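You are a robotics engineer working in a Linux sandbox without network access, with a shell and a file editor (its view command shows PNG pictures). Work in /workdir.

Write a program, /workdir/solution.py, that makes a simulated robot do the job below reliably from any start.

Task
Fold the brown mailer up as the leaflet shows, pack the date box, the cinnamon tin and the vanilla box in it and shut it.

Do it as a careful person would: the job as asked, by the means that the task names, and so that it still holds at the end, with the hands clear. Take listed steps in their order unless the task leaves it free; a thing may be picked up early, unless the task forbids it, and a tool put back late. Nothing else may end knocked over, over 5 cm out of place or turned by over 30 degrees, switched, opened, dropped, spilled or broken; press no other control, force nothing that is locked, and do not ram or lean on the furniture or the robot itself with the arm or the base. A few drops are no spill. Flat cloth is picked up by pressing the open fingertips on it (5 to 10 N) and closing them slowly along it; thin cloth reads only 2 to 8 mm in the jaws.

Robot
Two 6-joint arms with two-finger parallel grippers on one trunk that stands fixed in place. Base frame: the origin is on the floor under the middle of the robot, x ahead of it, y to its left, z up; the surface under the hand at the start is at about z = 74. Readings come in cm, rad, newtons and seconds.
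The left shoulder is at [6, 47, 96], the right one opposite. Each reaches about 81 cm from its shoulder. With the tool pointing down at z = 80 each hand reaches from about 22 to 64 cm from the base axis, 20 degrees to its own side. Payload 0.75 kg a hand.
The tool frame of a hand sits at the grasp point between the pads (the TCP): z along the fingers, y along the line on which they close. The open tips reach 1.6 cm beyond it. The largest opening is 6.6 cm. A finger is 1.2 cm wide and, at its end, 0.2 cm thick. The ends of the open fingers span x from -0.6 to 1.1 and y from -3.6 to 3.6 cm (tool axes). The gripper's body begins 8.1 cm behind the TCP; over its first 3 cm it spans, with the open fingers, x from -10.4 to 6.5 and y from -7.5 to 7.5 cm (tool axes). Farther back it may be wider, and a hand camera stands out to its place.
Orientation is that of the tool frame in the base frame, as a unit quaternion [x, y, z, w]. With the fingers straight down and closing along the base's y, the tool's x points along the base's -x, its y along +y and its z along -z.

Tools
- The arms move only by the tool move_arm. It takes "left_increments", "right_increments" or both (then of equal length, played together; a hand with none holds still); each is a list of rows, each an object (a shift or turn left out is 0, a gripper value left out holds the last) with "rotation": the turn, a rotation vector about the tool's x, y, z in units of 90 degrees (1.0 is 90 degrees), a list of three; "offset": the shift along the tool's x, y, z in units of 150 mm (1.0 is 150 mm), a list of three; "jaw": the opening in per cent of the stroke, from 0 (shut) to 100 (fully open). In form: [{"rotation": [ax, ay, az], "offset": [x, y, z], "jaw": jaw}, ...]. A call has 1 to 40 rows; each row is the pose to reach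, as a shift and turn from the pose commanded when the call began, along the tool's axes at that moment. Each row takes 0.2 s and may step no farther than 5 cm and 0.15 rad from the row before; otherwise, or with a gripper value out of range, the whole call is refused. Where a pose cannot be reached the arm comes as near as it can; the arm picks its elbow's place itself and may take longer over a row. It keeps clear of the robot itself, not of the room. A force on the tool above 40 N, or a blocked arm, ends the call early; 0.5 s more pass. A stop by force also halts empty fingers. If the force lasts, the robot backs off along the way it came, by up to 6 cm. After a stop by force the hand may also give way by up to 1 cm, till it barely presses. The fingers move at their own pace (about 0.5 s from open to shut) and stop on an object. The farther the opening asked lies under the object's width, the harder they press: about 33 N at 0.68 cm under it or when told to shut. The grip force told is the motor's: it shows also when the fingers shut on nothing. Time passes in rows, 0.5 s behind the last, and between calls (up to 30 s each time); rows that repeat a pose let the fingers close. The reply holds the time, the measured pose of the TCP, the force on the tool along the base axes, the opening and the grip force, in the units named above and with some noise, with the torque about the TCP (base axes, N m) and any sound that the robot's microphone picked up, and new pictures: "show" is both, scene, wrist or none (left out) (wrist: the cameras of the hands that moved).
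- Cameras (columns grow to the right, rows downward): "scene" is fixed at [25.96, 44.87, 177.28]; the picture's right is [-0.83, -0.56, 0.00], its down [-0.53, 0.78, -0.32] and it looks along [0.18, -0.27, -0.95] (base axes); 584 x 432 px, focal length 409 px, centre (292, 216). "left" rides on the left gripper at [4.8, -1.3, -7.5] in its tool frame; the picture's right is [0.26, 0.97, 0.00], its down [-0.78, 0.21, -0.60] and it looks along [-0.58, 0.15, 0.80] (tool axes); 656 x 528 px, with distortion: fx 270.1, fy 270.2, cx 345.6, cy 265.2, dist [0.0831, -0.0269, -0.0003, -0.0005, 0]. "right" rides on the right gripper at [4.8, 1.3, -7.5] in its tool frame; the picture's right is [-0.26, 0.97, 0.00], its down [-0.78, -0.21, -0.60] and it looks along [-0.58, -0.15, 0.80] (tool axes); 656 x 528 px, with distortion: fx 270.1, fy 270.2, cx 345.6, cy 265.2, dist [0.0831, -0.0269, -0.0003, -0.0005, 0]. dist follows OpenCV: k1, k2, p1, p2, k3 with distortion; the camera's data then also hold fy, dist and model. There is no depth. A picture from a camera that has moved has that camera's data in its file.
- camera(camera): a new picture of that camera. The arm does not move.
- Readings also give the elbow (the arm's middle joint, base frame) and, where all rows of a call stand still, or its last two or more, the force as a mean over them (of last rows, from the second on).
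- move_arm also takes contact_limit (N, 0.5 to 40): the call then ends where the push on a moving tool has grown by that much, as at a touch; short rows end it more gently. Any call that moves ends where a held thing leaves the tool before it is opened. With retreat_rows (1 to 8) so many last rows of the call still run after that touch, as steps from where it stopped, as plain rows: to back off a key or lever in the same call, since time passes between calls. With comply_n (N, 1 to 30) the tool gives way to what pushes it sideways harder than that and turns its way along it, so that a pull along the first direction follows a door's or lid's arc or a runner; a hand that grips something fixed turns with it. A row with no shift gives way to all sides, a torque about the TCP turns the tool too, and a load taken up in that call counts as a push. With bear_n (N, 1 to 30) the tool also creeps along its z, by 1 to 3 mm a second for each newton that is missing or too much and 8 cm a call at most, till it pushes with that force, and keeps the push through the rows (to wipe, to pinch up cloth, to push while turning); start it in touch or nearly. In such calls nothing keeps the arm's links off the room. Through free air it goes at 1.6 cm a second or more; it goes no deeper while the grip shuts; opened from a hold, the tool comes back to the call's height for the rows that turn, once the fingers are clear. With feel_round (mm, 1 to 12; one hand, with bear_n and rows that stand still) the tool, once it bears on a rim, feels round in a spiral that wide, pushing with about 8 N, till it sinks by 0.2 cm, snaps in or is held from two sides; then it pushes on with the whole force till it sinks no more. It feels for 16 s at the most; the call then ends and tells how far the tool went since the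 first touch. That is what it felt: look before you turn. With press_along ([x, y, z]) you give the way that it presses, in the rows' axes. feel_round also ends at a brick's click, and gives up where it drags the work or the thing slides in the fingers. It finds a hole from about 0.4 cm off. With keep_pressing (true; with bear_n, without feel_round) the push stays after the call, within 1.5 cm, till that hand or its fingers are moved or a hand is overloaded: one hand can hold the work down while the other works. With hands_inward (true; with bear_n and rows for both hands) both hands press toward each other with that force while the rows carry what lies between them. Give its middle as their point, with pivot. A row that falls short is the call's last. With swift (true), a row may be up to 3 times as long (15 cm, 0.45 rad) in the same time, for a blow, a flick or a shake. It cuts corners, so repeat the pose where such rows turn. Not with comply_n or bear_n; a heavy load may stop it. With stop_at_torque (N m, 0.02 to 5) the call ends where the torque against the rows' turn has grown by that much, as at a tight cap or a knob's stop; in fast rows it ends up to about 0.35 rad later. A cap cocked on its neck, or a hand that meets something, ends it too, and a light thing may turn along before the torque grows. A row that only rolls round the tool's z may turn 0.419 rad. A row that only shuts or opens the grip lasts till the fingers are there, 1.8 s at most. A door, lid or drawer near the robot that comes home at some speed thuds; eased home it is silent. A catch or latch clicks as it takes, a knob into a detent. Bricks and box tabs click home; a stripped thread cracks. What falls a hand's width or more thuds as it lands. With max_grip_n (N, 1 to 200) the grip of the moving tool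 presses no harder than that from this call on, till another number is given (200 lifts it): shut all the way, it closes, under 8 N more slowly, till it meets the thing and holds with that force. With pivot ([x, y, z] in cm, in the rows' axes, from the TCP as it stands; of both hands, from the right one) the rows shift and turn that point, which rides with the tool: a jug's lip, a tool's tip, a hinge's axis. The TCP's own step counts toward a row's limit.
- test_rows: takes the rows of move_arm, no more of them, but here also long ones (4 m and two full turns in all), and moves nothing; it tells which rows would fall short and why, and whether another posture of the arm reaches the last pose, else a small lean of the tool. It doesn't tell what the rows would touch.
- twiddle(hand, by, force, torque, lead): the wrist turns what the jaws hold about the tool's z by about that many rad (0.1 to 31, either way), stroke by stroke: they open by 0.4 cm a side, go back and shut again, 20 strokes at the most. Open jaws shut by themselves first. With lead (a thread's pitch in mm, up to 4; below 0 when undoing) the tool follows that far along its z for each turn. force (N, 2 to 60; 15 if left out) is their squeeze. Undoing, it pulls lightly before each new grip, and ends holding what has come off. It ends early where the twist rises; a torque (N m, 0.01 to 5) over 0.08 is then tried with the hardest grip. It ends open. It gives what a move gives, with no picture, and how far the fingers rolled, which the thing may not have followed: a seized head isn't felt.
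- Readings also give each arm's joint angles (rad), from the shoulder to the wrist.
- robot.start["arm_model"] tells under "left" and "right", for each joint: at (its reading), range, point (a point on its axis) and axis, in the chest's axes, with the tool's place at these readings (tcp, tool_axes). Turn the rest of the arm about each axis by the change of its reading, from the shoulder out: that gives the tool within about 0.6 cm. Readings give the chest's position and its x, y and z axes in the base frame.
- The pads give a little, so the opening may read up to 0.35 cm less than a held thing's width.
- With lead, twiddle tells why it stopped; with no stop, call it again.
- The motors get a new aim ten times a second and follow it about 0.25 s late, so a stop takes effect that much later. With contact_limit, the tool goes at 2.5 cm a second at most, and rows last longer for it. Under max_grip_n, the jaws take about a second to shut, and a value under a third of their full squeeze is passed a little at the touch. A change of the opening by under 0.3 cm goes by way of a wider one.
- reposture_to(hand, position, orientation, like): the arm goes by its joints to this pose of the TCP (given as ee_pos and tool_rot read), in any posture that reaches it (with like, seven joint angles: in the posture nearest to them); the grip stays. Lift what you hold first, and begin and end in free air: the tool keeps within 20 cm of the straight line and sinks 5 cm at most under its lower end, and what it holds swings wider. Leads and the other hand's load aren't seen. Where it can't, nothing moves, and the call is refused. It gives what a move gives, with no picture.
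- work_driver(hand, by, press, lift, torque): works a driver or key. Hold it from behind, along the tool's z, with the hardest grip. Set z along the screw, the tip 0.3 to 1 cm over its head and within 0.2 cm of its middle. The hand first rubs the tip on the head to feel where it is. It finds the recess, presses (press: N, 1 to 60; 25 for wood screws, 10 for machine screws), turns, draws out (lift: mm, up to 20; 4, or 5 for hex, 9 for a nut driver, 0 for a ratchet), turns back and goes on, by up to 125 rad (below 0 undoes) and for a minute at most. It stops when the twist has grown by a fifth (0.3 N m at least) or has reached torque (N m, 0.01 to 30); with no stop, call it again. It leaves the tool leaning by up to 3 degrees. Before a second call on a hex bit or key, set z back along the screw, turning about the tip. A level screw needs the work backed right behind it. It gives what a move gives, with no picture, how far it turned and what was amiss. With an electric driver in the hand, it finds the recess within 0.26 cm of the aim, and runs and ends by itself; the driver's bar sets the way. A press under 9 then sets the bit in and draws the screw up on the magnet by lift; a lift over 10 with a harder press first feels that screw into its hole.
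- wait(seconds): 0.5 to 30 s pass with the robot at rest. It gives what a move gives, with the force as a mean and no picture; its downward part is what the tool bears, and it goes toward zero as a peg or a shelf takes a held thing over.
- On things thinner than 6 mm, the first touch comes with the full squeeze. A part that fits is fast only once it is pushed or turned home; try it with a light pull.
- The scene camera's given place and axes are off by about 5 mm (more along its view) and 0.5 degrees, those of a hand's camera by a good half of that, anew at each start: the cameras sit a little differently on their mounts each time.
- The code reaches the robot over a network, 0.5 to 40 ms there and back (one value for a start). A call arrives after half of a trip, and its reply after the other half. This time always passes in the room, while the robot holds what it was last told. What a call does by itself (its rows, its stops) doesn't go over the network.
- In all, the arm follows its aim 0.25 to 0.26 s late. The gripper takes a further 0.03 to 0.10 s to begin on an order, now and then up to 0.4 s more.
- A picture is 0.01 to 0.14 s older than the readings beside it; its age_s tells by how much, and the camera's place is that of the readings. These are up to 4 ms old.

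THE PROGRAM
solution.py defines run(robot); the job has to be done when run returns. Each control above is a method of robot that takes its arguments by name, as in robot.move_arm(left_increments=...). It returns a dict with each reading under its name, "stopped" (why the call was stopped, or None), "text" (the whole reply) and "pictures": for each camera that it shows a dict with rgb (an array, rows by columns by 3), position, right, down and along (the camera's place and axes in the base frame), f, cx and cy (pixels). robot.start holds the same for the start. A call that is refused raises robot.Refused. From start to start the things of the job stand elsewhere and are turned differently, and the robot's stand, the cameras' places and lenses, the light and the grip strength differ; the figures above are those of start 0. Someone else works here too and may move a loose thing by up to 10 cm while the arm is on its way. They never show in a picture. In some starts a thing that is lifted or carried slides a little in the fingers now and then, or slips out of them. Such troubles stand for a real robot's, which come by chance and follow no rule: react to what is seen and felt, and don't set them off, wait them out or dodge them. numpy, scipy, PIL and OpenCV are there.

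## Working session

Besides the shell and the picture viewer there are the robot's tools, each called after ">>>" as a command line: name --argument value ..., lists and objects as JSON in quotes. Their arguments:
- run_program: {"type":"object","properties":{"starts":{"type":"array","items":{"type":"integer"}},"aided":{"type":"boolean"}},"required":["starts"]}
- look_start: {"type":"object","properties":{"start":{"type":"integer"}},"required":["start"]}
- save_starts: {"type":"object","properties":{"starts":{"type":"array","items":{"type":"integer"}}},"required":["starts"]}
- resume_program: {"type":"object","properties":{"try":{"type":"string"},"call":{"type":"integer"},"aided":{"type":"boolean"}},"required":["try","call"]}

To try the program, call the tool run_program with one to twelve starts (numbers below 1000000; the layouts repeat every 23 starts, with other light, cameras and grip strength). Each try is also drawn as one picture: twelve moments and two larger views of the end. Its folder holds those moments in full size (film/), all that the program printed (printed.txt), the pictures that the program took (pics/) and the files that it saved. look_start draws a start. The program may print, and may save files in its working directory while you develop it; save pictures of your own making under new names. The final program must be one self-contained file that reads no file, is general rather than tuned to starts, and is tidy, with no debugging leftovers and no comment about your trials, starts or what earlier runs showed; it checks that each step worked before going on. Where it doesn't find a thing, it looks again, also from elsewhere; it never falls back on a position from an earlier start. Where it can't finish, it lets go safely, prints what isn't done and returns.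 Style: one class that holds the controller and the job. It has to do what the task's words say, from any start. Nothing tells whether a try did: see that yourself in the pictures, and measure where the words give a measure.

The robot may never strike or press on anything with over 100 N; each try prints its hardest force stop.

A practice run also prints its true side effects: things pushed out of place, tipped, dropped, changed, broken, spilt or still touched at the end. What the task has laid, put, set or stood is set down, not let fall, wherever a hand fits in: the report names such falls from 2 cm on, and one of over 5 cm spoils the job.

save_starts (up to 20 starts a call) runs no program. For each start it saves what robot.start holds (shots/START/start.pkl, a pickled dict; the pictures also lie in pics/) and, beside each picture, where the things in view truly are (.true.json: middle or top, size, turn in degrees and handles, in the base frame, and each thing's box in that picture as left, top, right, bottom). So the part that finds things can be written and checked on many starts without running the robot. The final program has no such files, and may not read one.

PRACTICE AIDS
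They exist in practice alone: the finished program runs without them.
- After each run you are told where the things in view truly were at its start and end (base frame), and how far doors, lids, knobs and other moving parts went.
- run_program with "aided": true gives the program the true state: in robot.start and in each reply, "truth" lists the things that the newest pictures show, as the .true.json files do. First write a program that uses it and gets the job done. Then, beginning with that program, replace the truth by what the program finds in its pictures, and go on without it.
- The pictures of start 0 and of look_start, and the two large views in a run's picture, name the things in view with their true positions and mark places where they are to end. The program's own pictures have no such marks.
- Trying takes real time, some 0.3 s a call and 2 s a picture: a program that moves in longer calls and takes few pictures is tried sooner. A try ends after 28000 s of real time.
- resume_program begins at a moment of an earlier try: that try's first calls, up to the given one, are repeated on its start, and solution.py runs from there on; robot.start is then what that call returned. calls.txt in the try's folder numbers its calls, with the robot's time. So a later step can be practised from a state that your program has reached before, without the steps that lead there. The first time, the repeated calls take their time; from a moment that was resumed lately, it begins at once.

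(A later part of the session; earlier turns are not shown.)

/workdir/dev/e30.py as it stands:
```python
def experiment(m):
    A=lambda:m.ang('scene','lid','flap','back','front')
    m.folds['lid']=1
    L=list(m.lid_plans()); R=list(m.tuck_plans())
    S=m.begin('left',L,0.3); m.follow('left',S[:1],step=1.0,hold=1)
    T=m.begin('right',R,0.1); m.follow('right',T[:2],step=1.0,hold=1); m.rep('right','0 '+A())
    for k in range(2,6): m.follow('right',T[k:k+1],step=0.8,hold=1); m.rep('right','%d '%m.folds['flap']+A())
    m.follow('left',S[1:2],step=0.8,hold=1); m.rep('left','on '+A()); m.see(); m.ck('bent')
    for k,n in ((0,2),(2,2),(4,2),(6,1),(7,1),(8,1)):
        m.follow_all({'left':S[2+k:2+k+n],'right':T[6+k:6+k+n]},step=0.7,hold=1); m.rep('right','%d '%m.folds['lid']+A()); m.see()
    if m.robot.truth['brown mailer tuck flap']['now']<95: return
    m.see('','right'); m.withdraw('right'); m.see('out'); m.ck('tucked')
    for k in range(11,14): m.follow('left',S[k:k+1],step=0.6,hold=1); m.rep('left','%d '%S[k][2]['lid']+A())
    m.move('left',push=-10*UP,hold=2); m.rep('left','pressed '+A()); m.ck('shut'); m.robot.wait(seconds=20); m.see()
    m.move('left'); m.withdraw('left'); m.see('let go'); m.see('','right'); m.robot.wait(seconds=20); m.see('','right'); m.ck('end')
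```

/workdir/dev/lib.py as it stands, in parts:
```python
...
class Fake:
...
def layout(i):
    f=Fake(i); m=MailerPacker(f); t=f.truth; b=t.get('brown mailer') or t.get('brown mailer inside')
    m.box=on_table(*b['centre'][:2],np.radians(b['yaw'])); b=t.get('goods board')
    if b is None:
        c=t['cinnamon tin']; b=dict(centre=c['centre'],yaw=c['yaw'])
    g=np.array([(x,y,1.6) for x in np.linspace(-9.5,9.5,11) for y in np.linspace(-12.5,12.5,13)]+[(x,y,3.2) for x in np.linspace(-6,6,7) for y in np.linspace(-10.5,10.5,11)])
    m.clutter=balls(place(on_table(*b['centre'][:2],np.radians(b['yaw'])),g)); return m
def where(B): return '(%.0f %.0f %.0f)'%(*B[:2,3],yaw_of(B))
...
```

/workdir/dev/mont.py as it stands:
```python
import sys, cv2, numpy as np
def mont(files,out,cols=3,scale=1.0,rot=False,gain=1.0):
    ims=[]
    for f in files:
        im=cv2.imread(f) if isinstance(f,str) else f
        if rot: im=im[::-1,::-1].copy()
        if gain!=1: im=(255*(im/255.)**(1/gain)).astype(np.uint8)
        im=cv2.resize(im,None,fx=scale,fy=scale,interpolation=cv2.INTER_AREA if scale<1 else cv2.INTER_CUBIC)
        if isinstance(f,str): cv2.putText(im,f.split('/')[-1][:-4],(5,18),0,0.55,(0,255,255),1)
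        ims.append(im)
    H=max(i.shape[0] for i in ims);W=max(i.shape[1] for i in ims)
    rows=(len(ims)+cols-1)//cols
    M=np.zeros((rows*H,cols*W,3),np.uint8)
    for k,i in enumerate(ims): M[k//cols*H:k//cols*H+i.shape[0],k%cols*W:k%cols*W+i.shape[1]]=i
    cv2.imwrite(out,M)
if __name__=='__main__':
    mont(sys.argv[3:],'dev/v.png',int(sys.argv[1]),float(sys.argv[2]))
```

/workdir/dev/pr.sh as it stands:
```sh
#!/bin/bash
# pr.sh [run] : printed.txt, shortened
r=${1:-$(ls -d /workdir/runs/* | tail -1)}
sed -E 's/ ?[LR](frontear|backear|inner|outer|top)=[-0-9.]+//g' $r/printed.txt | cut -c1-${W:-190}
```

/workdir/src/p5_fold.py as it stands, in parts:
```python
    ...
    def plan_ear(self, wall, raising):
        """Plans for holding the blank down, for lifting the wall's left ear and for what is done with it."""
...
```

>>> resume_program --try "runs/053_start1" --call 442 --aided true

```text
start 1: the program ran to its end; ended at 774 s after 61 calls; force stops 0; side effects: none; picture: runs/056_start1/film.png
truly, at the start (base frame, cm): brown mailer middle [34.6, 19.7, 74.1], turned -80.0 degrees; date box middle [52.7, -15.7, 76.4], turned 149.0 degrees; brown mailer inside top [35.0, 19.8, 74.3], turned -80.0 degrees; cinnamon tin middle [48.8, -23.3, 76.4], turned 153.0 degrees; vanilla box middle [45.2, -30.1, 76.4], turned 156.0 degrees; brown mailer right inner wall middle [38.5, -1.8, 74.1], turned to 0.0 degrees (shut 90.0, open 0.0); brown mailer right wall top middle [37.8, 2.0, 74.1], turned to 0.0 degrees (shut 90.0, open 0.0); brown mailer right outer wall middle [37.1, 6.0, 74.1], turned to -0.0 degrees (shut 90.0, open 0.0); brown mailer front wall middle [25.0, 18.0, 74.1], turned to 0.0 degrees (shut 90.0, open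 0.0); brown mailer right front ear middle [27.4, 5.4, 74.1], turned to -0.0 degrees (shut 90.0, open 0.0); goods board middle [49.0, -22.8, 74.8], turned 152.0 degrees; brown mailer back wall middle [44.2, 21.5, 74.1], turned to -0.0 degrees (shut 90.0, open 0.0); brown mailer right back ear middle [46.4, 8.9, 74.1], turned to 0.0 degrees (shut 90.0, open 0.0); brown mailer left front ear middle [22.8, 30.5, 74.1], turned to -0.0 degrees (shut 90.0, open 0.0); brown mailer left outer wall middle [32.1, 33.5, 74.1], turned to 0.0 degrees (shut 90.0, open 0.0); brown mailer left back ear middle [41.8, 34.0, 74.1], turned to 0.0 degrees (shut 90.0, open 0.0)
truly, at the end (base frame, cm): brown mailer middle [33.5, 12.1, 74.1], turned -6.0 degrees; date box middle [33.6, 11.9, 75.1], turned 93.0 degrees; cinnamon tin middle [33.3, 11.8, 76.8], turned 82.0 degrees; vanilla box middle [33.6, 11.5, 78.4], turned 173.0 degrees; brown mailer lid middle [33.5, 12.1, 81.2], turned to 91.2 degrees (shut 90.0, open 0.0); brown mailer front wall middle [32.8, 5.6, 77.8], turned to 83.5 degrees (shut 90.0, open 0.0); brown mailer tuck flap middle [32.9, 6.2, 77.7], turned to 88.4 degrees (shut 90.0, open 0.0); brown mailer right wall top middle [43.4, 11.1, 81.5], turned to 80.7 degrees (shut 90.0, open 0.0); brown mailer left wall top middle [23.5, 13.1, 81.5], turned to 78.9 degrees (shut 90.0, open 0.0); brown mailer back wall middle [34.1, 18.1, 77.8], turned to 91.1 degrees (shut 90.0, open 0.0); brown mailer right lid wing middle [42.2, 11.3, 78.5], turned to 100.1 degrees (shut 90.0, open 0.0); brown mailer left lid wing middle [24.3, 13.2, 78.5], turned to 89.2 degrees (shut 90.0, open 0.0); brown mailer right inner wall middle [43.1, 11.1, 78.0], turned to 98.7 degrees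 (shut 90.0, open 0.0); brown mailer left inner wall middle [23.9, 13.1, 78.0], turned to 100.4 degrees (shut 90.0, open 0.0); brown mailer left front ear middle [23.1, 9.3, 78.0], turned to 89.8 degrees (shut 90.0, open 0.0); brown mailer right outer wall middle [43.8, 11.0, 77.8], turned to 89.7 degrees (shut 90.0, open 0.0)
truly, parts that move: brown mailer right inner wall turns from 90 (shut) to 0 (open) degrees: 0 at the start, 0 to 98.9 on the way, 98.7 at the end; brown mailer right wall top turns from 90 (shut) to 0 (open) degrees: 0 at the start, 0 to 80.7 on the way, 80.7 at the end; brown mailer right outer wall turns from 90 (shut) to 0 (open) degrees: -0 at the start, -0 to 89.7 on the way, 89.7 at the end; brown mailer front wall turns from 90 (shut) to 0 (open) degrees: 0 at the start, 0 to 87.1 on the way, 83.5 at the end; brown mailer right front ear turns from 90 (shut) to 0 (open) degrees: -0 at the start, -0 to 89.9 on the way, 89.9 at the end; brown mailer back wall turns from 90 (shut) to 0 (open) degrees: -0 at the start, -0 to 91.1 on the way, 91.1 at the end; brown mailer right back ear turns from 90 (shut) to 0 (open) degrees: 0 at the start, 0 to 89.6 on the way, 89.6 at the end; brown mailer left front ear turns from 90 (shut) to 0 (open) degrees: -0 at the start, -0 to 89.8 on the way, 89.8 at the end
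flap=114 | box off [ 0. -0.  0.] [ 0. -0. -0.]
   [477] 55 lid=52.5 flap=113.6 back=91.1 front=87.0 r tip [ 0.03 -4.82  9.99] err [ 0.03 -0.06  0.02] F [-0.49 -2.36  2.39] w 0.0
   [478]  back=91 front=87 Lfrontear=90 Linner=100 Lwing=89 Ltop=79 lid=53 Rfrontear=90 Rinner=99 Rwing=100 Rtop=81 flap=114 | box off [ 0. -0.  0.] [0. 0. 0.]
   [480] 60 lid=57.2 flap=111.1 back=91.1 front=86.9 r tip [ 0.07 -5.21  9.17] err [ 0.07 -0.21 -0.36] F [-0.16 -2.63  0.89] w 0.0
   [481]  back=91 front=87 Lfrontear=90 Linner=100 Lwing=89 Ltop=79 lid=57 Rfrontear=90 Rinner=99 Rwing=100 Rtop=81 flap=111 | box off [0. 0. 0.] [ 0. -0.  0.]
   [483] 66 lid=63.1 flap=107.0 back=91.1 front=86.9 r tip [ 0.05 -5.63  8.42] err [ 0.05 -0.34 -0.55] F [ 0.4  -2.07 -0.3 ] w 0.0
   [484]  back=91 front=87 Lfrontear=90 Linner=100 Lwing=89 Ltop=79 lid=63 Rfrontear=90 Rinner=99 Rwing=100 Rtop=81 flap=107 | box off [0.1 0.  0. ] [ 0. -0. -0.]
   [485]  back=91 front=87 Lfrontear=90 Linner=100 Lwing=89 Ltop=79 lid=63 Rfrontear=90 Rinner=99 Rwing=100 Rtop=81 flap=107 | box off [0.1 0.  0. ] [ 0. -0. -0.]
   [487] out back=91 front=84 Linner=100 Lwing=89 Ltop=79 lid=64 Rfrontear=90 Rinner=99 Rwing=100 Router=90 Rtop=81 flap=100 | box off [0.1 0.  0. ] [-0. -0. -0.]
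== ck tucked call 487 t=726
   [489] 74 lid=71.7 flap=99.3 back=91.1 front=83.5 l tip [ 0.24 -2.26 10.41] err [0.24 0.1  0.12] F [-2.3   2.99  3.6 ] w 5.0
   [491] 82 lid=79.8 flap=96.2 back=91.1 front=83.5 l tip [ 0.21 -2.52  9.22] err [0.21 0.14 0.12] F [-1.46  1.56  2.8 ] w 4.98
   [493] 90 lid=87.9 flap=91.1 back=91.1 front=83.5 l tip [ 0.12 -2.69  8.04] err [0.12 0.12 0.15] F [-1.55  1.45  4.6 ] w 5.0
   [495] pressed lid=91.2 flap=88.3 back=91.0 front=83.5 l tip [ 0.09 -2.6   7.51] err [ 0.09  0.2  -0.38] F [0.34 1.62 6.9 ] w 5.02
== ck shut call 495 t=731
   [497]  back=91 front=84 Lfrontear=90 Linner=100 Lwing=89 Ltop=79 lid=91 Rfrontear=90 Rinner=99 Rwing=100 Rtop=81 flap=88 | box off [ 0.1 -0.   0. ] [-0. -0. -0.]
   [500] let go back=91 front=84 Lfrontear=90 Linner=100 Lwing=89 Louter=90 Ltop=79 lid=91 Rinner=99 Rwing=100 Rtop=81 flap=88 | box off [ 0.1 -0.   0. ] [-0. -0. -0.]
   [501]  back=91 front=84 Lfrontear=90 Linner=100 Lwing=89 Louter=90 Ltop=79 lid=91 Rinner=99 Rwing=100 Rtop=81 flap=88 | box off [ 0.1 -0.   0. ] [-0. -0. -0.]
   [503]  back=91 front=84 Lfrontear=90 Linner=100 Lwing=89 Ltop=79 lid=91 Rinner=99 Rwing=100 Router=90 Rtop=81 flap=88 | box off [ 0.1 -0.   0. ] [-0. -0. -0.]
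== ck end call 503 t=754
```

```bash
cd /workdir; dev/pr.sh | head -24
```

```text
   [455] 0 lid=1.3 flap=47.5 back=89.5 front=? r tip [ 0.03  3.22 25.18] err [ 0.03 -0.06  0.32] F [ 2.22  2.02 -0.49] w 0.0
   [457] 62 lid=1.5 flap=63.9 back=89.5 front=? r tip [-0.11  1.83 23.12] err [-0.11 -0.03 -0.18] F [ 1.29  2.33 -0.49] w 0.0
   [459] 76 lid=3.0 flap=77.5 back=89.5 front=87.0 r tip [-0.13  0.98 21.42] err [-0.13  0.07 -0.07] F [-0.78 -0.28  3.1 ] w 0.0
   [461] 91 lid=5.0 flap=91.0 back=89.5 front=87.0 r tip [-0.17  0.46 19.54] err [-0.17 -0.03 -0.01] F [0.46 0.34 3.7 ] w 0.0
   [463] 106 lid=6.6 flap=103.7 back=89.5 front=87.0 r tip [-0.07  0.32 18.38] err [-0.07 -0.06  0.25] F [ 0.09 -1.01  4.5 ] w 0.0
   [465] on lid=6.5 flap=104.1 back=89.5 front=87.0 l tip [-0.09  5.55 16.48] err [-0.09  0.09  0.01] F [-1.87  1.73  0.4 ] w 4.98
   [466]  back=90 front=87 Lwing=89 lid=6 Rwing=100 flap=104 | box off [0. 0. 0.] [ 0. -0.  0.]
== ck bent call 466 t=716
   [468] 21 lid=18.7 flap=110.4 back=91.1 front=87.0 r tip [ 0.03 -1.94 16.05] err [ 0.03 -0.02 -0.06] F [0.91 0.99 0.8 ] w 0.0
   [469]  back=91 front=87 Lwing=89 lid=19 Rwing=100 flap=110 | box off [0. 0. 0.] [0. 0. 0.]
   [471] 35 lid=33.5 flap=113.3 back=91.1 front=87.0 r tip [ 0.01 -3.4  13.52] err [ 0.01  0.13 -0.1 ] F [ 0.85  0.58 -0.7 ] w 0.0
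   [472]  back=91 front=87 Lwing=89 lid=34 Rwing=100 flap=113 | box off [0. 0. 0.] [ 0. -0.  0.]
   [474] 50 lid=47.5 flap=113.6 back=91.1 front=87.0 r tip [ 0.03 -4.43 10.99] err [0.03 0.03 0.09] F [ 0.54 -1.56  1.8 ] w 0.0
   [475]  back=91 front=87 Lwing=89 lid=48 Rwing=100 flap=114 | box off [ 0. -0.  0.] [ 0. -0. -0.]
   [477] 55 lid=52.5 flap=113.6 back=91.1 front=87.0 r tip [ 0.03 -4.82  9.99] err [ 0.03 -0.06  0.02] F [-0.49 -2.36  2.39] w 0.0
   [478]  back=91 front=87 Lwing=89 lid=53 Rwing=100 flap=114 | box off [ 0. -0.  0.] [0. 0. 0.]
   [480] 60 lid=57.2 flap=111.1 back=91.1 front=86.9 r tip [ 0.07 -5.21  9.17] err [ 0.07 -0.21 -0.36] F [-0.16 -2.63  0.89] w 0.0
   [481]  back=91 front=87 Lwing=89 lid=57 Rwing=100 flap=111 | box off [0. 0. 0.] [ 0. -0.  0.]
   [483] 66 lid=63.1 flap=107.0 back=91.1 front=86.9 r tip [ 0.05 -5.63  8.42] err [ 0.05 -0.34 -0.55] F [ 0.4  -2.07 -0.3 ] w 0.0
   [484]  back=91 front=87 Lwing=89 lid=63 Rwing=100 flap=107 | box off [0.1 0.  0. ] [ 0. -0. -0.]
   [485]  back=91 front=87 Lwing=89 lid=63 Rwing=100 flap=107 | box off [0.1 0.  0. ] [ 0. -0. -0.]
   [487] out back=91 front=84 Lwing=89 lid=64 Rwing=100 flap=100 | box off [0.1 0.  0. ] [-0. -0. -0.]
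== ck tucked call 487 t=726
   [489] 74 lid=71.7 flap=99.3 back=91.1 front=83.5 l tip [ 0.24 -2.26 10.41] err [0.24 0.1  0.12] F [-2.3   2.99  3.6 ] w 5.0
```

View /workdir/runs/056_start1/film.png

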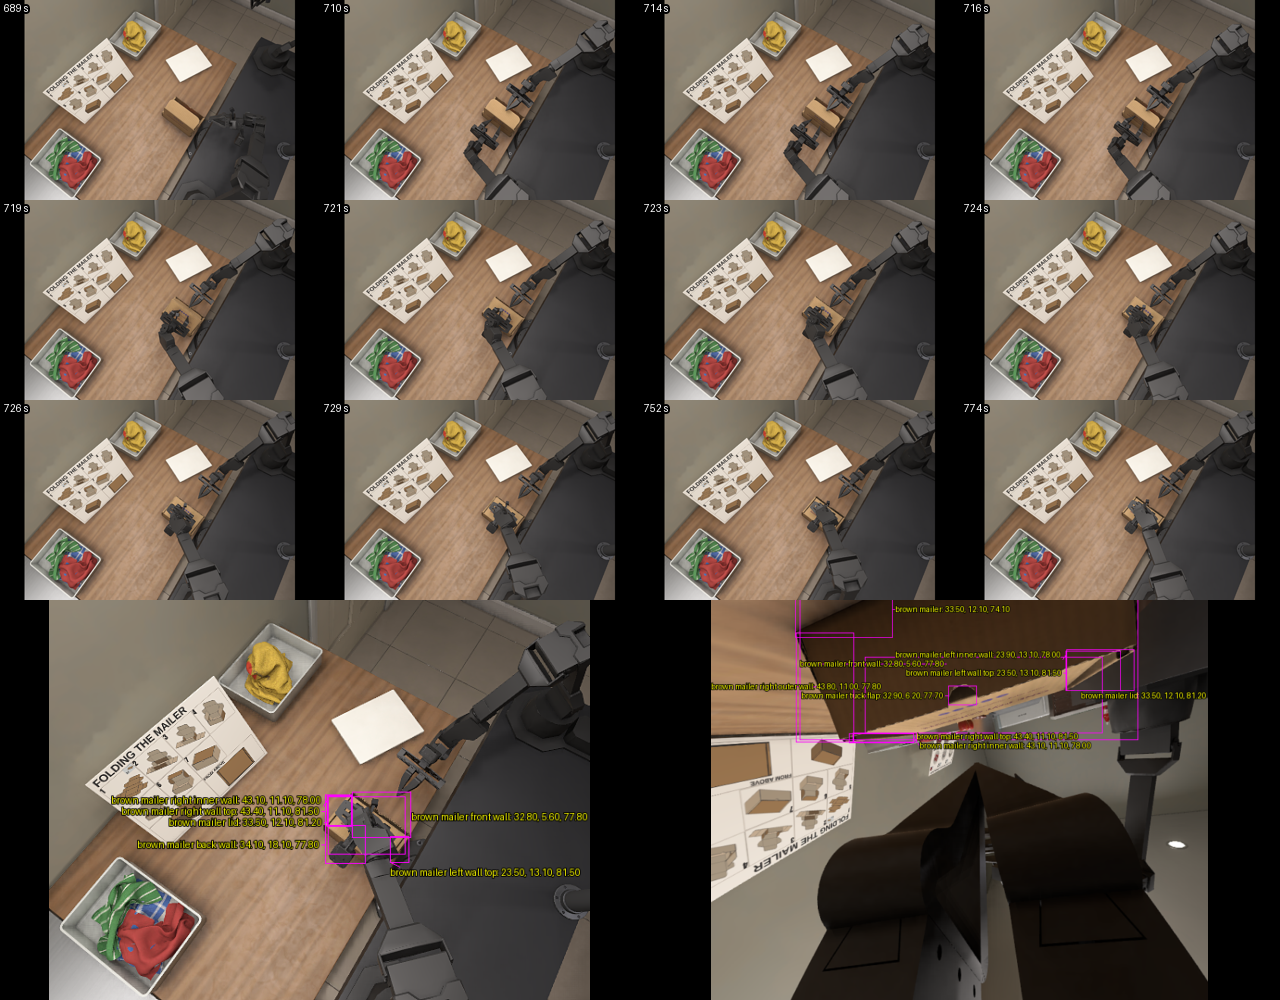

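```bash
cd /workdir
cp -r src src_ctx9a
```

```text
(no output)
```

```bash
cd /workdir; for e in e8 e9 e10 e11 e12; do echo "#### $e"; cat dev/$e.py; done; echo; cat runs/030_start1/printed.txt | cut -c1-200 | head -20; cat dev/t5.py dev/t3.py; W=170 dev/pr.sh runs/040_start1 | tail -12; W=200 dev/pr.sh runs/041_start1
```

```text
#### e8
def experiment(m):
    m.clutter=NOTHING; m.observe(); h='left'; E='left back ear'
    plan=m.pinch_ear('back',True); S=plan['steps']; m.rep(h,'pinched'); m.park('right'); m.see(); m.pinch=plan['pinch']; m.S=S; m.ck('pinch')
    for a,b in ((6,8),(8,10),(10,12),(12,14),(14,15)):
        m.follow(h,S[a:b],step=1.2,hold=1); m.rep(h,str({k:round(v) for k,v in S[b-1][2].items()})); m.see()
    m.see('',h)
    m.follow(h,m.held_steps(E,m.pinch,[{'back':90}]),step=1.2,hold=1); m.see(); m.ck('back')
    m.let_go(h); m.see(); m.see('',h)
#### e9
def experiment(m):
    h='left'; E='left back ear'; cur=[90]
    def go(a,**k):
        m.follow(h,m.held_steps(E,m.pinch,[{'back':x,E:5 if x>60 else np.interp(x,(0,60),(45,5))} for x in np.linspace(cur[0],a,8)[1:]]),step=2,hold=1); cur[0]=a
        return m.ang('scene','back')
    print('rest',go(25))
    print('110',go(110)); m.robot.wait(seconds=30); print('after 30 s',go(25)); m.robot.wait(seconds=30); print('rest 30 s',m.ang('scene','back'))
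    for k in range(3): print('110',go(110),'rest',go(25))
    for a in (125,140):
        print(a,go(a)); m.rep(h); print('rest',go(35))
#### e10
def experiment(m):
    h='left'; E='left back ear'; cur=[90]
    m.follow(h,m.held_steps(E,m.pinch,m.carry_states(m.box,shift((7,2,0))@m.box)),step=1.5)
    def go(a,lift=0.0):
        m.follow(h,[(shift(lift*UP*np.clip((s['back']-110)/50,0,1))@p,j,s) for p,j,s in m.held_steps(E,m.pinch,[{'back':x,E:np.interp(x,(0,60,100,170),(45,5,5,-42))} for x in np.linspace(cur[0],a,6)[1:]])],step=1.5,hold=1); cur[0]=a
        m.rep(h,str(a)); m.see()
    for a in (120,140,160,175): go(a,0.3)
    m.robot.wait(seconds=15); m.see()
    go(90); go(55); go(90); m.let_go(h); m.see(); m.ck('creased'); m.robot.wait(seconds=30); m.see()
#### e11
def experiment(m):
    E='left back ear'; goal=on_table(40,26,np.radians(-115)); N=14
    boxes=between(m.box,goal,np.linalg.norm(goal[:3,3]-m.box[:3,3])/9.99,9)
    states=[{'back':a,E:np.interp(a,(0,70,100,138),(45,5,5,-17)),'box':boxes[min(k,9)]} for k,a in enumerate(np.linspace(10,138,N))]
    S=m.holding_steps('left',E,states); m.follow('left',S,step=1.5,hold=1); m.rep('left','138'); m.see()
    fac=[((h,t,r),)*2 for t in (50,55,60) for h in (195,180,210) for r in (0,-90,90)]
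    P=m.approach('right',m.push_plans('lid',(8.3,15.5),[{'back':a} for a in np.linspace(138,166,5)],fac))
    m.move('right',jaw=0); m.follow('right',P['steps'][1:3],step=1,hold=1); m.rep('right','touch'); m.see()
    m.let_go('left',4,6); m.see()
    for k in (4,5,6):
        m.follow('right',P['steps'][k-1:k+1] if k==4 else P['steps'][k:k+1],step=0.7,hold=1); m.rep('right','press'); m.see()
    m.robot.wait(seconds=12); m.see()
    m.follow('right',P['steps'][2:6][::-1],step=0.7,hold=1); m.see()
    m.move('left',S[-1][0],step=1.5); m.move('left',jaw=0,hold=4); m.rep('left','repinch')
    m.follow('right',P['steps'][:2][::-1]); m.park('right'); m.see(); m.S=S; m.ck('pressed')
    m.follow('left',m.holding_steps('left',E,[{'back':a,E:np.interp(a,(0,70,100,138),(45,5,5,-17))} for a in np.linspace(138,84,6)]),step=1.5,hold=1); m.rep('left','84'); m.see()
    m.ck('up')
#### e12
def experiment(m):
    E='left back ear'; SET=67; goal=on_table(34,22,np.radians(-88)); m.folds[E]=5
    m.follow('left',m.holding_steps('left',E,[dict(s,back=SET) for s in m.carry_states(m.box,goal)]),step=1.5,hold=1)
    states=[{'back':SET,'box':m.rocked(SET-w),E:np.interp(w,(0,70),(45,5))} for w in np.linspace(SET,0,7)]
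    m.follow('left',m.holding_steps('left',E,states),step=1.5,hold=1); m.rep('left','laid')
    m.let_go('left',5,5); m.move('left',shift(4*UP)@m.aimed('left')); m.folds[E]=15; m.see('let go'); m.ck('onback')
    t=m.robot.new['brown mailer']; print(t, m.box[:3,3],m.fix[:3,3])
    m.box=m.fix@turn(UP,t['yaw'],t['centre'])@turn((1,0,0),-t['tilt'],t['centre'])@shift(np.array(t['centre'])-(0,0,0.15)); print(m.box); m.folds['back']=t['tilt']
    then=[{'front':np.interp(k,(0,1),(0,100)),'box':m.rocked(-t['tilt']*k)} for k in np.linspace(0,1,9)[1:]]
    S=m.pinch('left',m.pinch_plans('front',[(-2,-10.6)],[70,80],then,6.6)); m.rep('left','pinched'); m.see()
    m.follow('left',S[:4],step=1.5,hold=1); m.rep('left','half'); m.see()
    m.follow('left',S[4:],step=1.5,hold=1); m.rep('left','down'); m.see(); m.ck('front')

   [56]   [([34.6, 19.7, 74.1], -80.0, 0)]
   [84] ploughed 20 l tip [-13.24  11.36   5.68] err [ 0.06  0.1  -0.12] F [ 2.2   2.43 -1.2 ] w 6.59
   [92] pinched l tip [-11.55  11.01   1.57] err [-0.06 -0.09 -0.06] F [-0.33 -0.65  0.5 ] w 0.2
   [95]  Lbackear=43 Rbackear=1 Rwing=1 [([34.4, 20.4, 74.4], -79.0, 1)]
== ck pinch call 95 t=114
   [96] {'back': 24, 'left back ear': 32} l tip [-11.91  10.08   3.01] err [-0.13 -0.11 -0.21] F [ 0.32  3.81 -1.  ] w 0.22
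   [97]  back=18 front=2 Lbackear=32 Rbackear=1 [([34.1, 20.4, 74.4], -79.0, 3)]
   [98] {'back': 49, 'left back ear': 20} l tip [-11.91   8.82   4.25] err [ 0.07 -0.06 -0.09] F [ 1.13  3.25 -0.3 ] w 0.25
   [99]  back=43 front=2 Lbackear=20 Rbackear=1 [([33.9, 20.4, 74.4], -80.0, 2)]
   [100] {'back': 73, 'left back ear': 7} l tip [-11.97   7.25   4.92] err [ 0.12 -0.08 -0.04] F [ 0.67  2.42 -0.6 ] w 0.25
   [101]  back=69 front=1 Lbackear=7 Rbackear=1 [([33.9, 20.4, 74.3], -80.0, 1)]
   [102] {'back': 98, 'left back ear': 5} l tip [-12.09   5.16   4.88] err [ 0.   -0.14 -0.15] F [-0.41  1.6  -1.1 ] w 0.2
   [103]  back=95 front=1 Lbackear=6 Rwing=1 [([33.9, 20.5, 74.1], -80.0, 0)]
   [104] {'back': 110, 'left back ear': 5} l tip [-12.07   4.32   4.7 ] err [ 0.02  0.04 -0.04] F [-0.15  1.35  2.6 ] w 0.2
   [105]  back=109 front=1 Lbackear=6 Rbackear=1 Rwing=1 [([34.0, 20.5, 74.2], -80.0, 0)]
   [106]  back=109 front=1 Lbackear=6 Rbackear=1 Rwing=1 [([34.0, 20.5, 74.2], -80.0, 0)]
   [108]  back=89 front=1 Lbackear=6 Rbackear=1 [([33.8, 20.5, 74.2], -81.0, 0)]
== ck back call 108 t=125
   [111]  back=45 front=1 Lbackear=18 Rwing=1 [([32.0, 19.1, 74.2], -74.0, 0)]
   [112]  back=45 front=1 Lbackear=18 Rwing=1 [([32.0, 19.1, 74.2], -74.0, 0)]
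exec(open('t3.py').read().split('for x,y,yaw')[0])
def worst():
    g=[(x,y,TABLE+z) for x in np.arange(26,57,1.5) for y in np.arange(-12,4,1.5) for z in (0.2,1.6) if y<=np.interp(x,(26,35,44,56),(-1,1,3,-2))]
    g+=[(x,y,TABLE+3.2) for x in np.arange(28,53,1.5) for y in np.arange(-12,0,1.5)]
    return balls(np.array(g))
m.clutter=worst()
def hold(h,spot=(0,-10.6),hds=(70,55,90)):
    return best(h,[{'steps':m.held_steps('front',m.pinch_pose(spot,hd,r),[{}]),'touch':['front']} for hd in hds for r in (90,-90)],m.clutter)
def setup(x,y,yaw,**f):
    m.box=on_table(x,y,np.radians(yaw)); m.aim=dict(park); m.jaw={'left':0,'right':0}; m.folds={n:0. for n in PANELS}; m.folds.update({'back':88,'front':91,'right back ear':-40,'left back ear':-10}); m.folds.update({k.replace('_',' '):v for k,v in f.items()})
def ear_plans(side,wall,top=155):
    ear, sign = f"{side} {wall} ear", 1 if wall == "back" else -1
    inward, toward = 90 + 90 * SIDE[side], -SIDE[side] * sign
    fac = [((inward + toward * first, tilt, roll), (inward + toward * last, tilt, roll)) for last, first, tilt, roll in itertools.product((45, 30, 15), (-10, -30), (50, 60), (0, 90, -90))]
    states = [{ear: angle} for angle in np.linspace(m.folds[ear], top, 8)]
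    return fac,m.push_plans(ear, (14.6 * SIDE[side], 10.2 * sign), states, fac, 2.0)
if __name__=='__main__':
  for x,y,yaw in [(38,29,-90),(38,29,-105),(40,28,-115),(42,26,-125),(44,25,-135),(34,29,-90),(34,29,-105),(46,23,-150)]:
    setup(x,y,yaw); k,H=hold('left',(-2,-10.6))
    o='(%d %d %d) gap %.1f H %s'%(x,y,yaw,m.card_gap({},m.clutter),k)
    if H:
        m.aim['left']=H['chain'][0]
        for w in ('back','front'):
            fac,pl=ear_plans('right',w); k,P=best('right',pl,margin=0.5); o+=' | %s %s'%(w,P and (fac[k],round(m.leeway(P['chain']),2))); m.folds[f'right {w} ear']=90
    print(o)
from lib import *
import itertools
m=layout(0); m.aim['left']=next(m.vetted('left',[m.stay_at(tool((32,60,TABLE+26),25,5))]))['chain'][0]; m.aim['right']=next(m.vetted('right',[m.stay_at(tool((32,-60,TABLE+26),-25,5))]))['chain'][0]
park=dict(m.aim)
def best(h,plans,things=None,margin=0.6):
    for k,p in enumerate(plans):
        r=next(m.vetted(h,[p],things,margin),None)
        if r: return k,r
    return None,None
for x,y,yaw in [(28,28,-115),(30,27,-115),(32,27,-120),(30,28,-105),(28,28,-100),(34,26,-130),(32,26,-110),(34,24,-110)]:
    G=on_table(x,y,np.radians(yaw)); m.aim=dict(park); m.folds={n:0. for n in PANELS}; m.folds['left back ear']=60; m.assume(m.on_back(G,66))
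    then=[dict(m.on_back(G,66+24*k),front=90*k) for k in np.linspace(0,1,8)[1:]]
    k,H=best('right',m.pinch_plans('front',[(6.8,-11)],[160,150,170],then))
    o='(%d %d %d) gap %.1f hold %s'%(x,y,yaw,m.card_gap({},m.clutter),k)
    if H:
        o+=' lee %.2f'%m.leeway(H['chain']); m.aim['right']=H['chain'][-1]; m.jaw['right']=0; m.assume(then[-1])
        fac=[((h,t0,r),(h,t1,r)) for h,t0,t1,r in itertools.product((-30,-40,-20),(65,),(35,50),(0,180,90,-90))]
        k,P=best('left',m.push_plans('left back ear',(-14.6,10.2),[{'left back ear':a} for a in np.linspace(60,152,7)],fac,2)); o+=' | back ear %s'%(k is not None and fac[k],); m.folds['left back ear']=90
        fac=[((h,t0,r),(h,t1,r)) for h,t0,t1,r in itertools.product((-30,-40,-20),(45,60),(85,78),(180,0,90,-90))]
        k,P=best('left',m.push_plans('left front ear',(-14.6,-10.2),[{'left front ear':a} for a in np.linspace(0,152,9)],fac,2)); o+=' | front ear %s'%(k is not None and fac[k],); m.folds['left front ear']=90
    print(o)
   [116]  | box off [-0.3 -0.5  0.5] [-6. -3.  1.]
   [117] 171 l tip [-11.22   1.63   2.89] err [-0.02  0.1   0.27] F [ 0.01  0.58 20.5 ] w 0.29
   [118]  | box off [-0.4 -0.5  1.1] [-8. -6.  1.]
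   [119] 176 l tip [-11.16   1.66   2.8 ] err [0.04 0.33 0.59] F [ 1.17 -3.38 26.79] w 0.35
   [120]  | box off [-0.4 -0.5  1.2] [-12.  -6.   1.]
   [122]  | box off [-0.4 -0.5  1.2] [-12.  -6.   0.]
   [122] ramp r tip [12.15  1.64  3.02] err [-0.25 -0.48  0.16] F [ 1.43 -0.92  1.7 ] w 0.01
== ck hard call 122 t=140
   [124]  back=90 Lwing=9 | box off [-0.5 -0.8  1.1] [-1. -4. -3.]
   [128] 90 back=90 Lwing=9 | box off [-0.5 -0.6  0.9] [-0. -4. -3.]
== ck creased call 128 t=165
   [131] free back=90 Lwing=9 | box off [-0.1  0.1 -0.9] [0. 4. 0.]
   [130] rocked l tip [-12.03   5.57   5.22] err [-0.26  0.07  0.11] F [ 0.86 -2.75 -1.13] w 0.2
   [131] rocked back=75 Lwing=32 | box off [ 0.3  1.3 -0.1] [18. -6.  6.]
== ck rocked call 131 t=171
   [136] pinched r tip [  7.08 -10.73   0.21] err [-0.22 -0.13  0.  ] F [ 4.37 -3.16  0.64] w 0.2
   [137]  back=74 Lwing=32 | box off [-0.  -0.  -0.1] [ 0.  0. -0.]
   [146] half r tip [ 6.97 -9.46  3.9 ] err [-0.33 -0.19  0.57] F [ 3.67 -2.92  1.99] w 0.22
   [147]  back=74 front=37 | box off [-0.1  0.1  0.3] [-4. -0. -0.]
   [149] down r tip [ 7.05 -5.97  4.74] err [-0.25  0.1   0.14] F [ 4.11 -1.73 15.72] w 0.21
   [150] held back=75 front=89 | box off [ 0.   0.2 -0.1] [-0. -0. -0.]
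== ck held call 150 t=197
   [154] top l tip [-6.35  4.67  4.62] err [-0.13  0.06 -0.12] F [-0.  -1.4  1. ] w 0.0
   [156]  back=82 front=90 Lwing=16 | box off [ 0.   0.1 -0. ] [-0.  0. -0.]
   [159] ear done front=90 Lwing=16 | box off [0.  0.1 0. ] [ 0.  0. -0.]
   [164] top l tip [-6.33 -3.5   4.13] err [-0.01 -0.14 -0.09] F [-0.21  1.6   0.49] w 0.0
   [166]  back=82 front=89 Lwing=16 | box off [ 0.1  0.1 -0. ] [-0. -0. -0.]
   [169] ear done front=89 Lwing=16 | box off [ 0.1  0.1 -0. ] [-0. -0. -0.]
== ck ears call 169 t=247
```

```bash
cd /workdir/dev; python3 -c "
from lib import *
for i in range(23):
    m=layout(i); t=Fake(i).truth; b=t.get('goods board')
    t0=time.time(); p=m.plan_ear('back',True); 
    print(i,where(m.box),'board',b and (b['centre'][:2],b['yaw']),'plan',bool(p),'%.1fs'%(time.time()-t0))
"; ls ../runs/*/v*.pkl | wc -l
```

```text
0 (35 30 -91) board ([39.1, -12.2], -162.0) plan True 0.3s
1 (35 20 -80) board ([49.0, -22.8], 152.0) plan True 0.2s
2 (40 23 -66) board ([49.9, -25.4], -82.0) plan True 0.3s
3 (28 23 -86) board ([44.2, -25.7], 0.0) plan True 0.2s
4 (31 14 -74) board None plan True 0.1s
5 (36 29 -66) board None plan True 0.4s
6 (40 24 -69) board ([38.9, -16.4], 95.0) plan True 0.3s
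7 (27 32 -93) board ([41.0, -13.1], 167.0) plan True 0.4s
8 (32 18 -90) board ([49.1, -29.5], -124.0) plan True 0.2s
9 (38 32 -92) board ([35.1, -13.4], 0.0) plan True 0.6s
10 (44 27 -57) board ([41.3, -20.0], 58.0) plan True 3.3s
11 (32 25 -60) board ([43.4, -18.1], -117.0) plan False 0.4s
12 (34 25 -87) board ([40.2, -17.2], 70.0) plan True 0.3s
13 (38 11 -59) board ([38.5, -36.9], 76.0) plan True 0.3s
14 (34 20 -79) board ([44.3, -24.4], 173.0) plan True 0.2s
15 (44 28 -32) board ([35.2, -17.3], 1.0) plan False 0.4s
16 (34 32 -114) board None plan False 0.4s
17 (38 22 -66) board ([44.3, -23.4], 18.0) plan True 0.3s
18 (34 29 -57) board ([47.4, -20.5], -179.0) plan False 0.6s
19 (38 29 -90) board ([44.0, -15.0], 175.0) plan True 0.5s
20 (41 30 -54) board ([36.0, -17.9], -178.0) plan True 4.0s
21 (50 31 6) board ([38.7, -16.4], 153.0) plan False 0.4s
22 (33 22 -86) board ([51.0, -22.6], -51.0) plan True 0.2s
552
```

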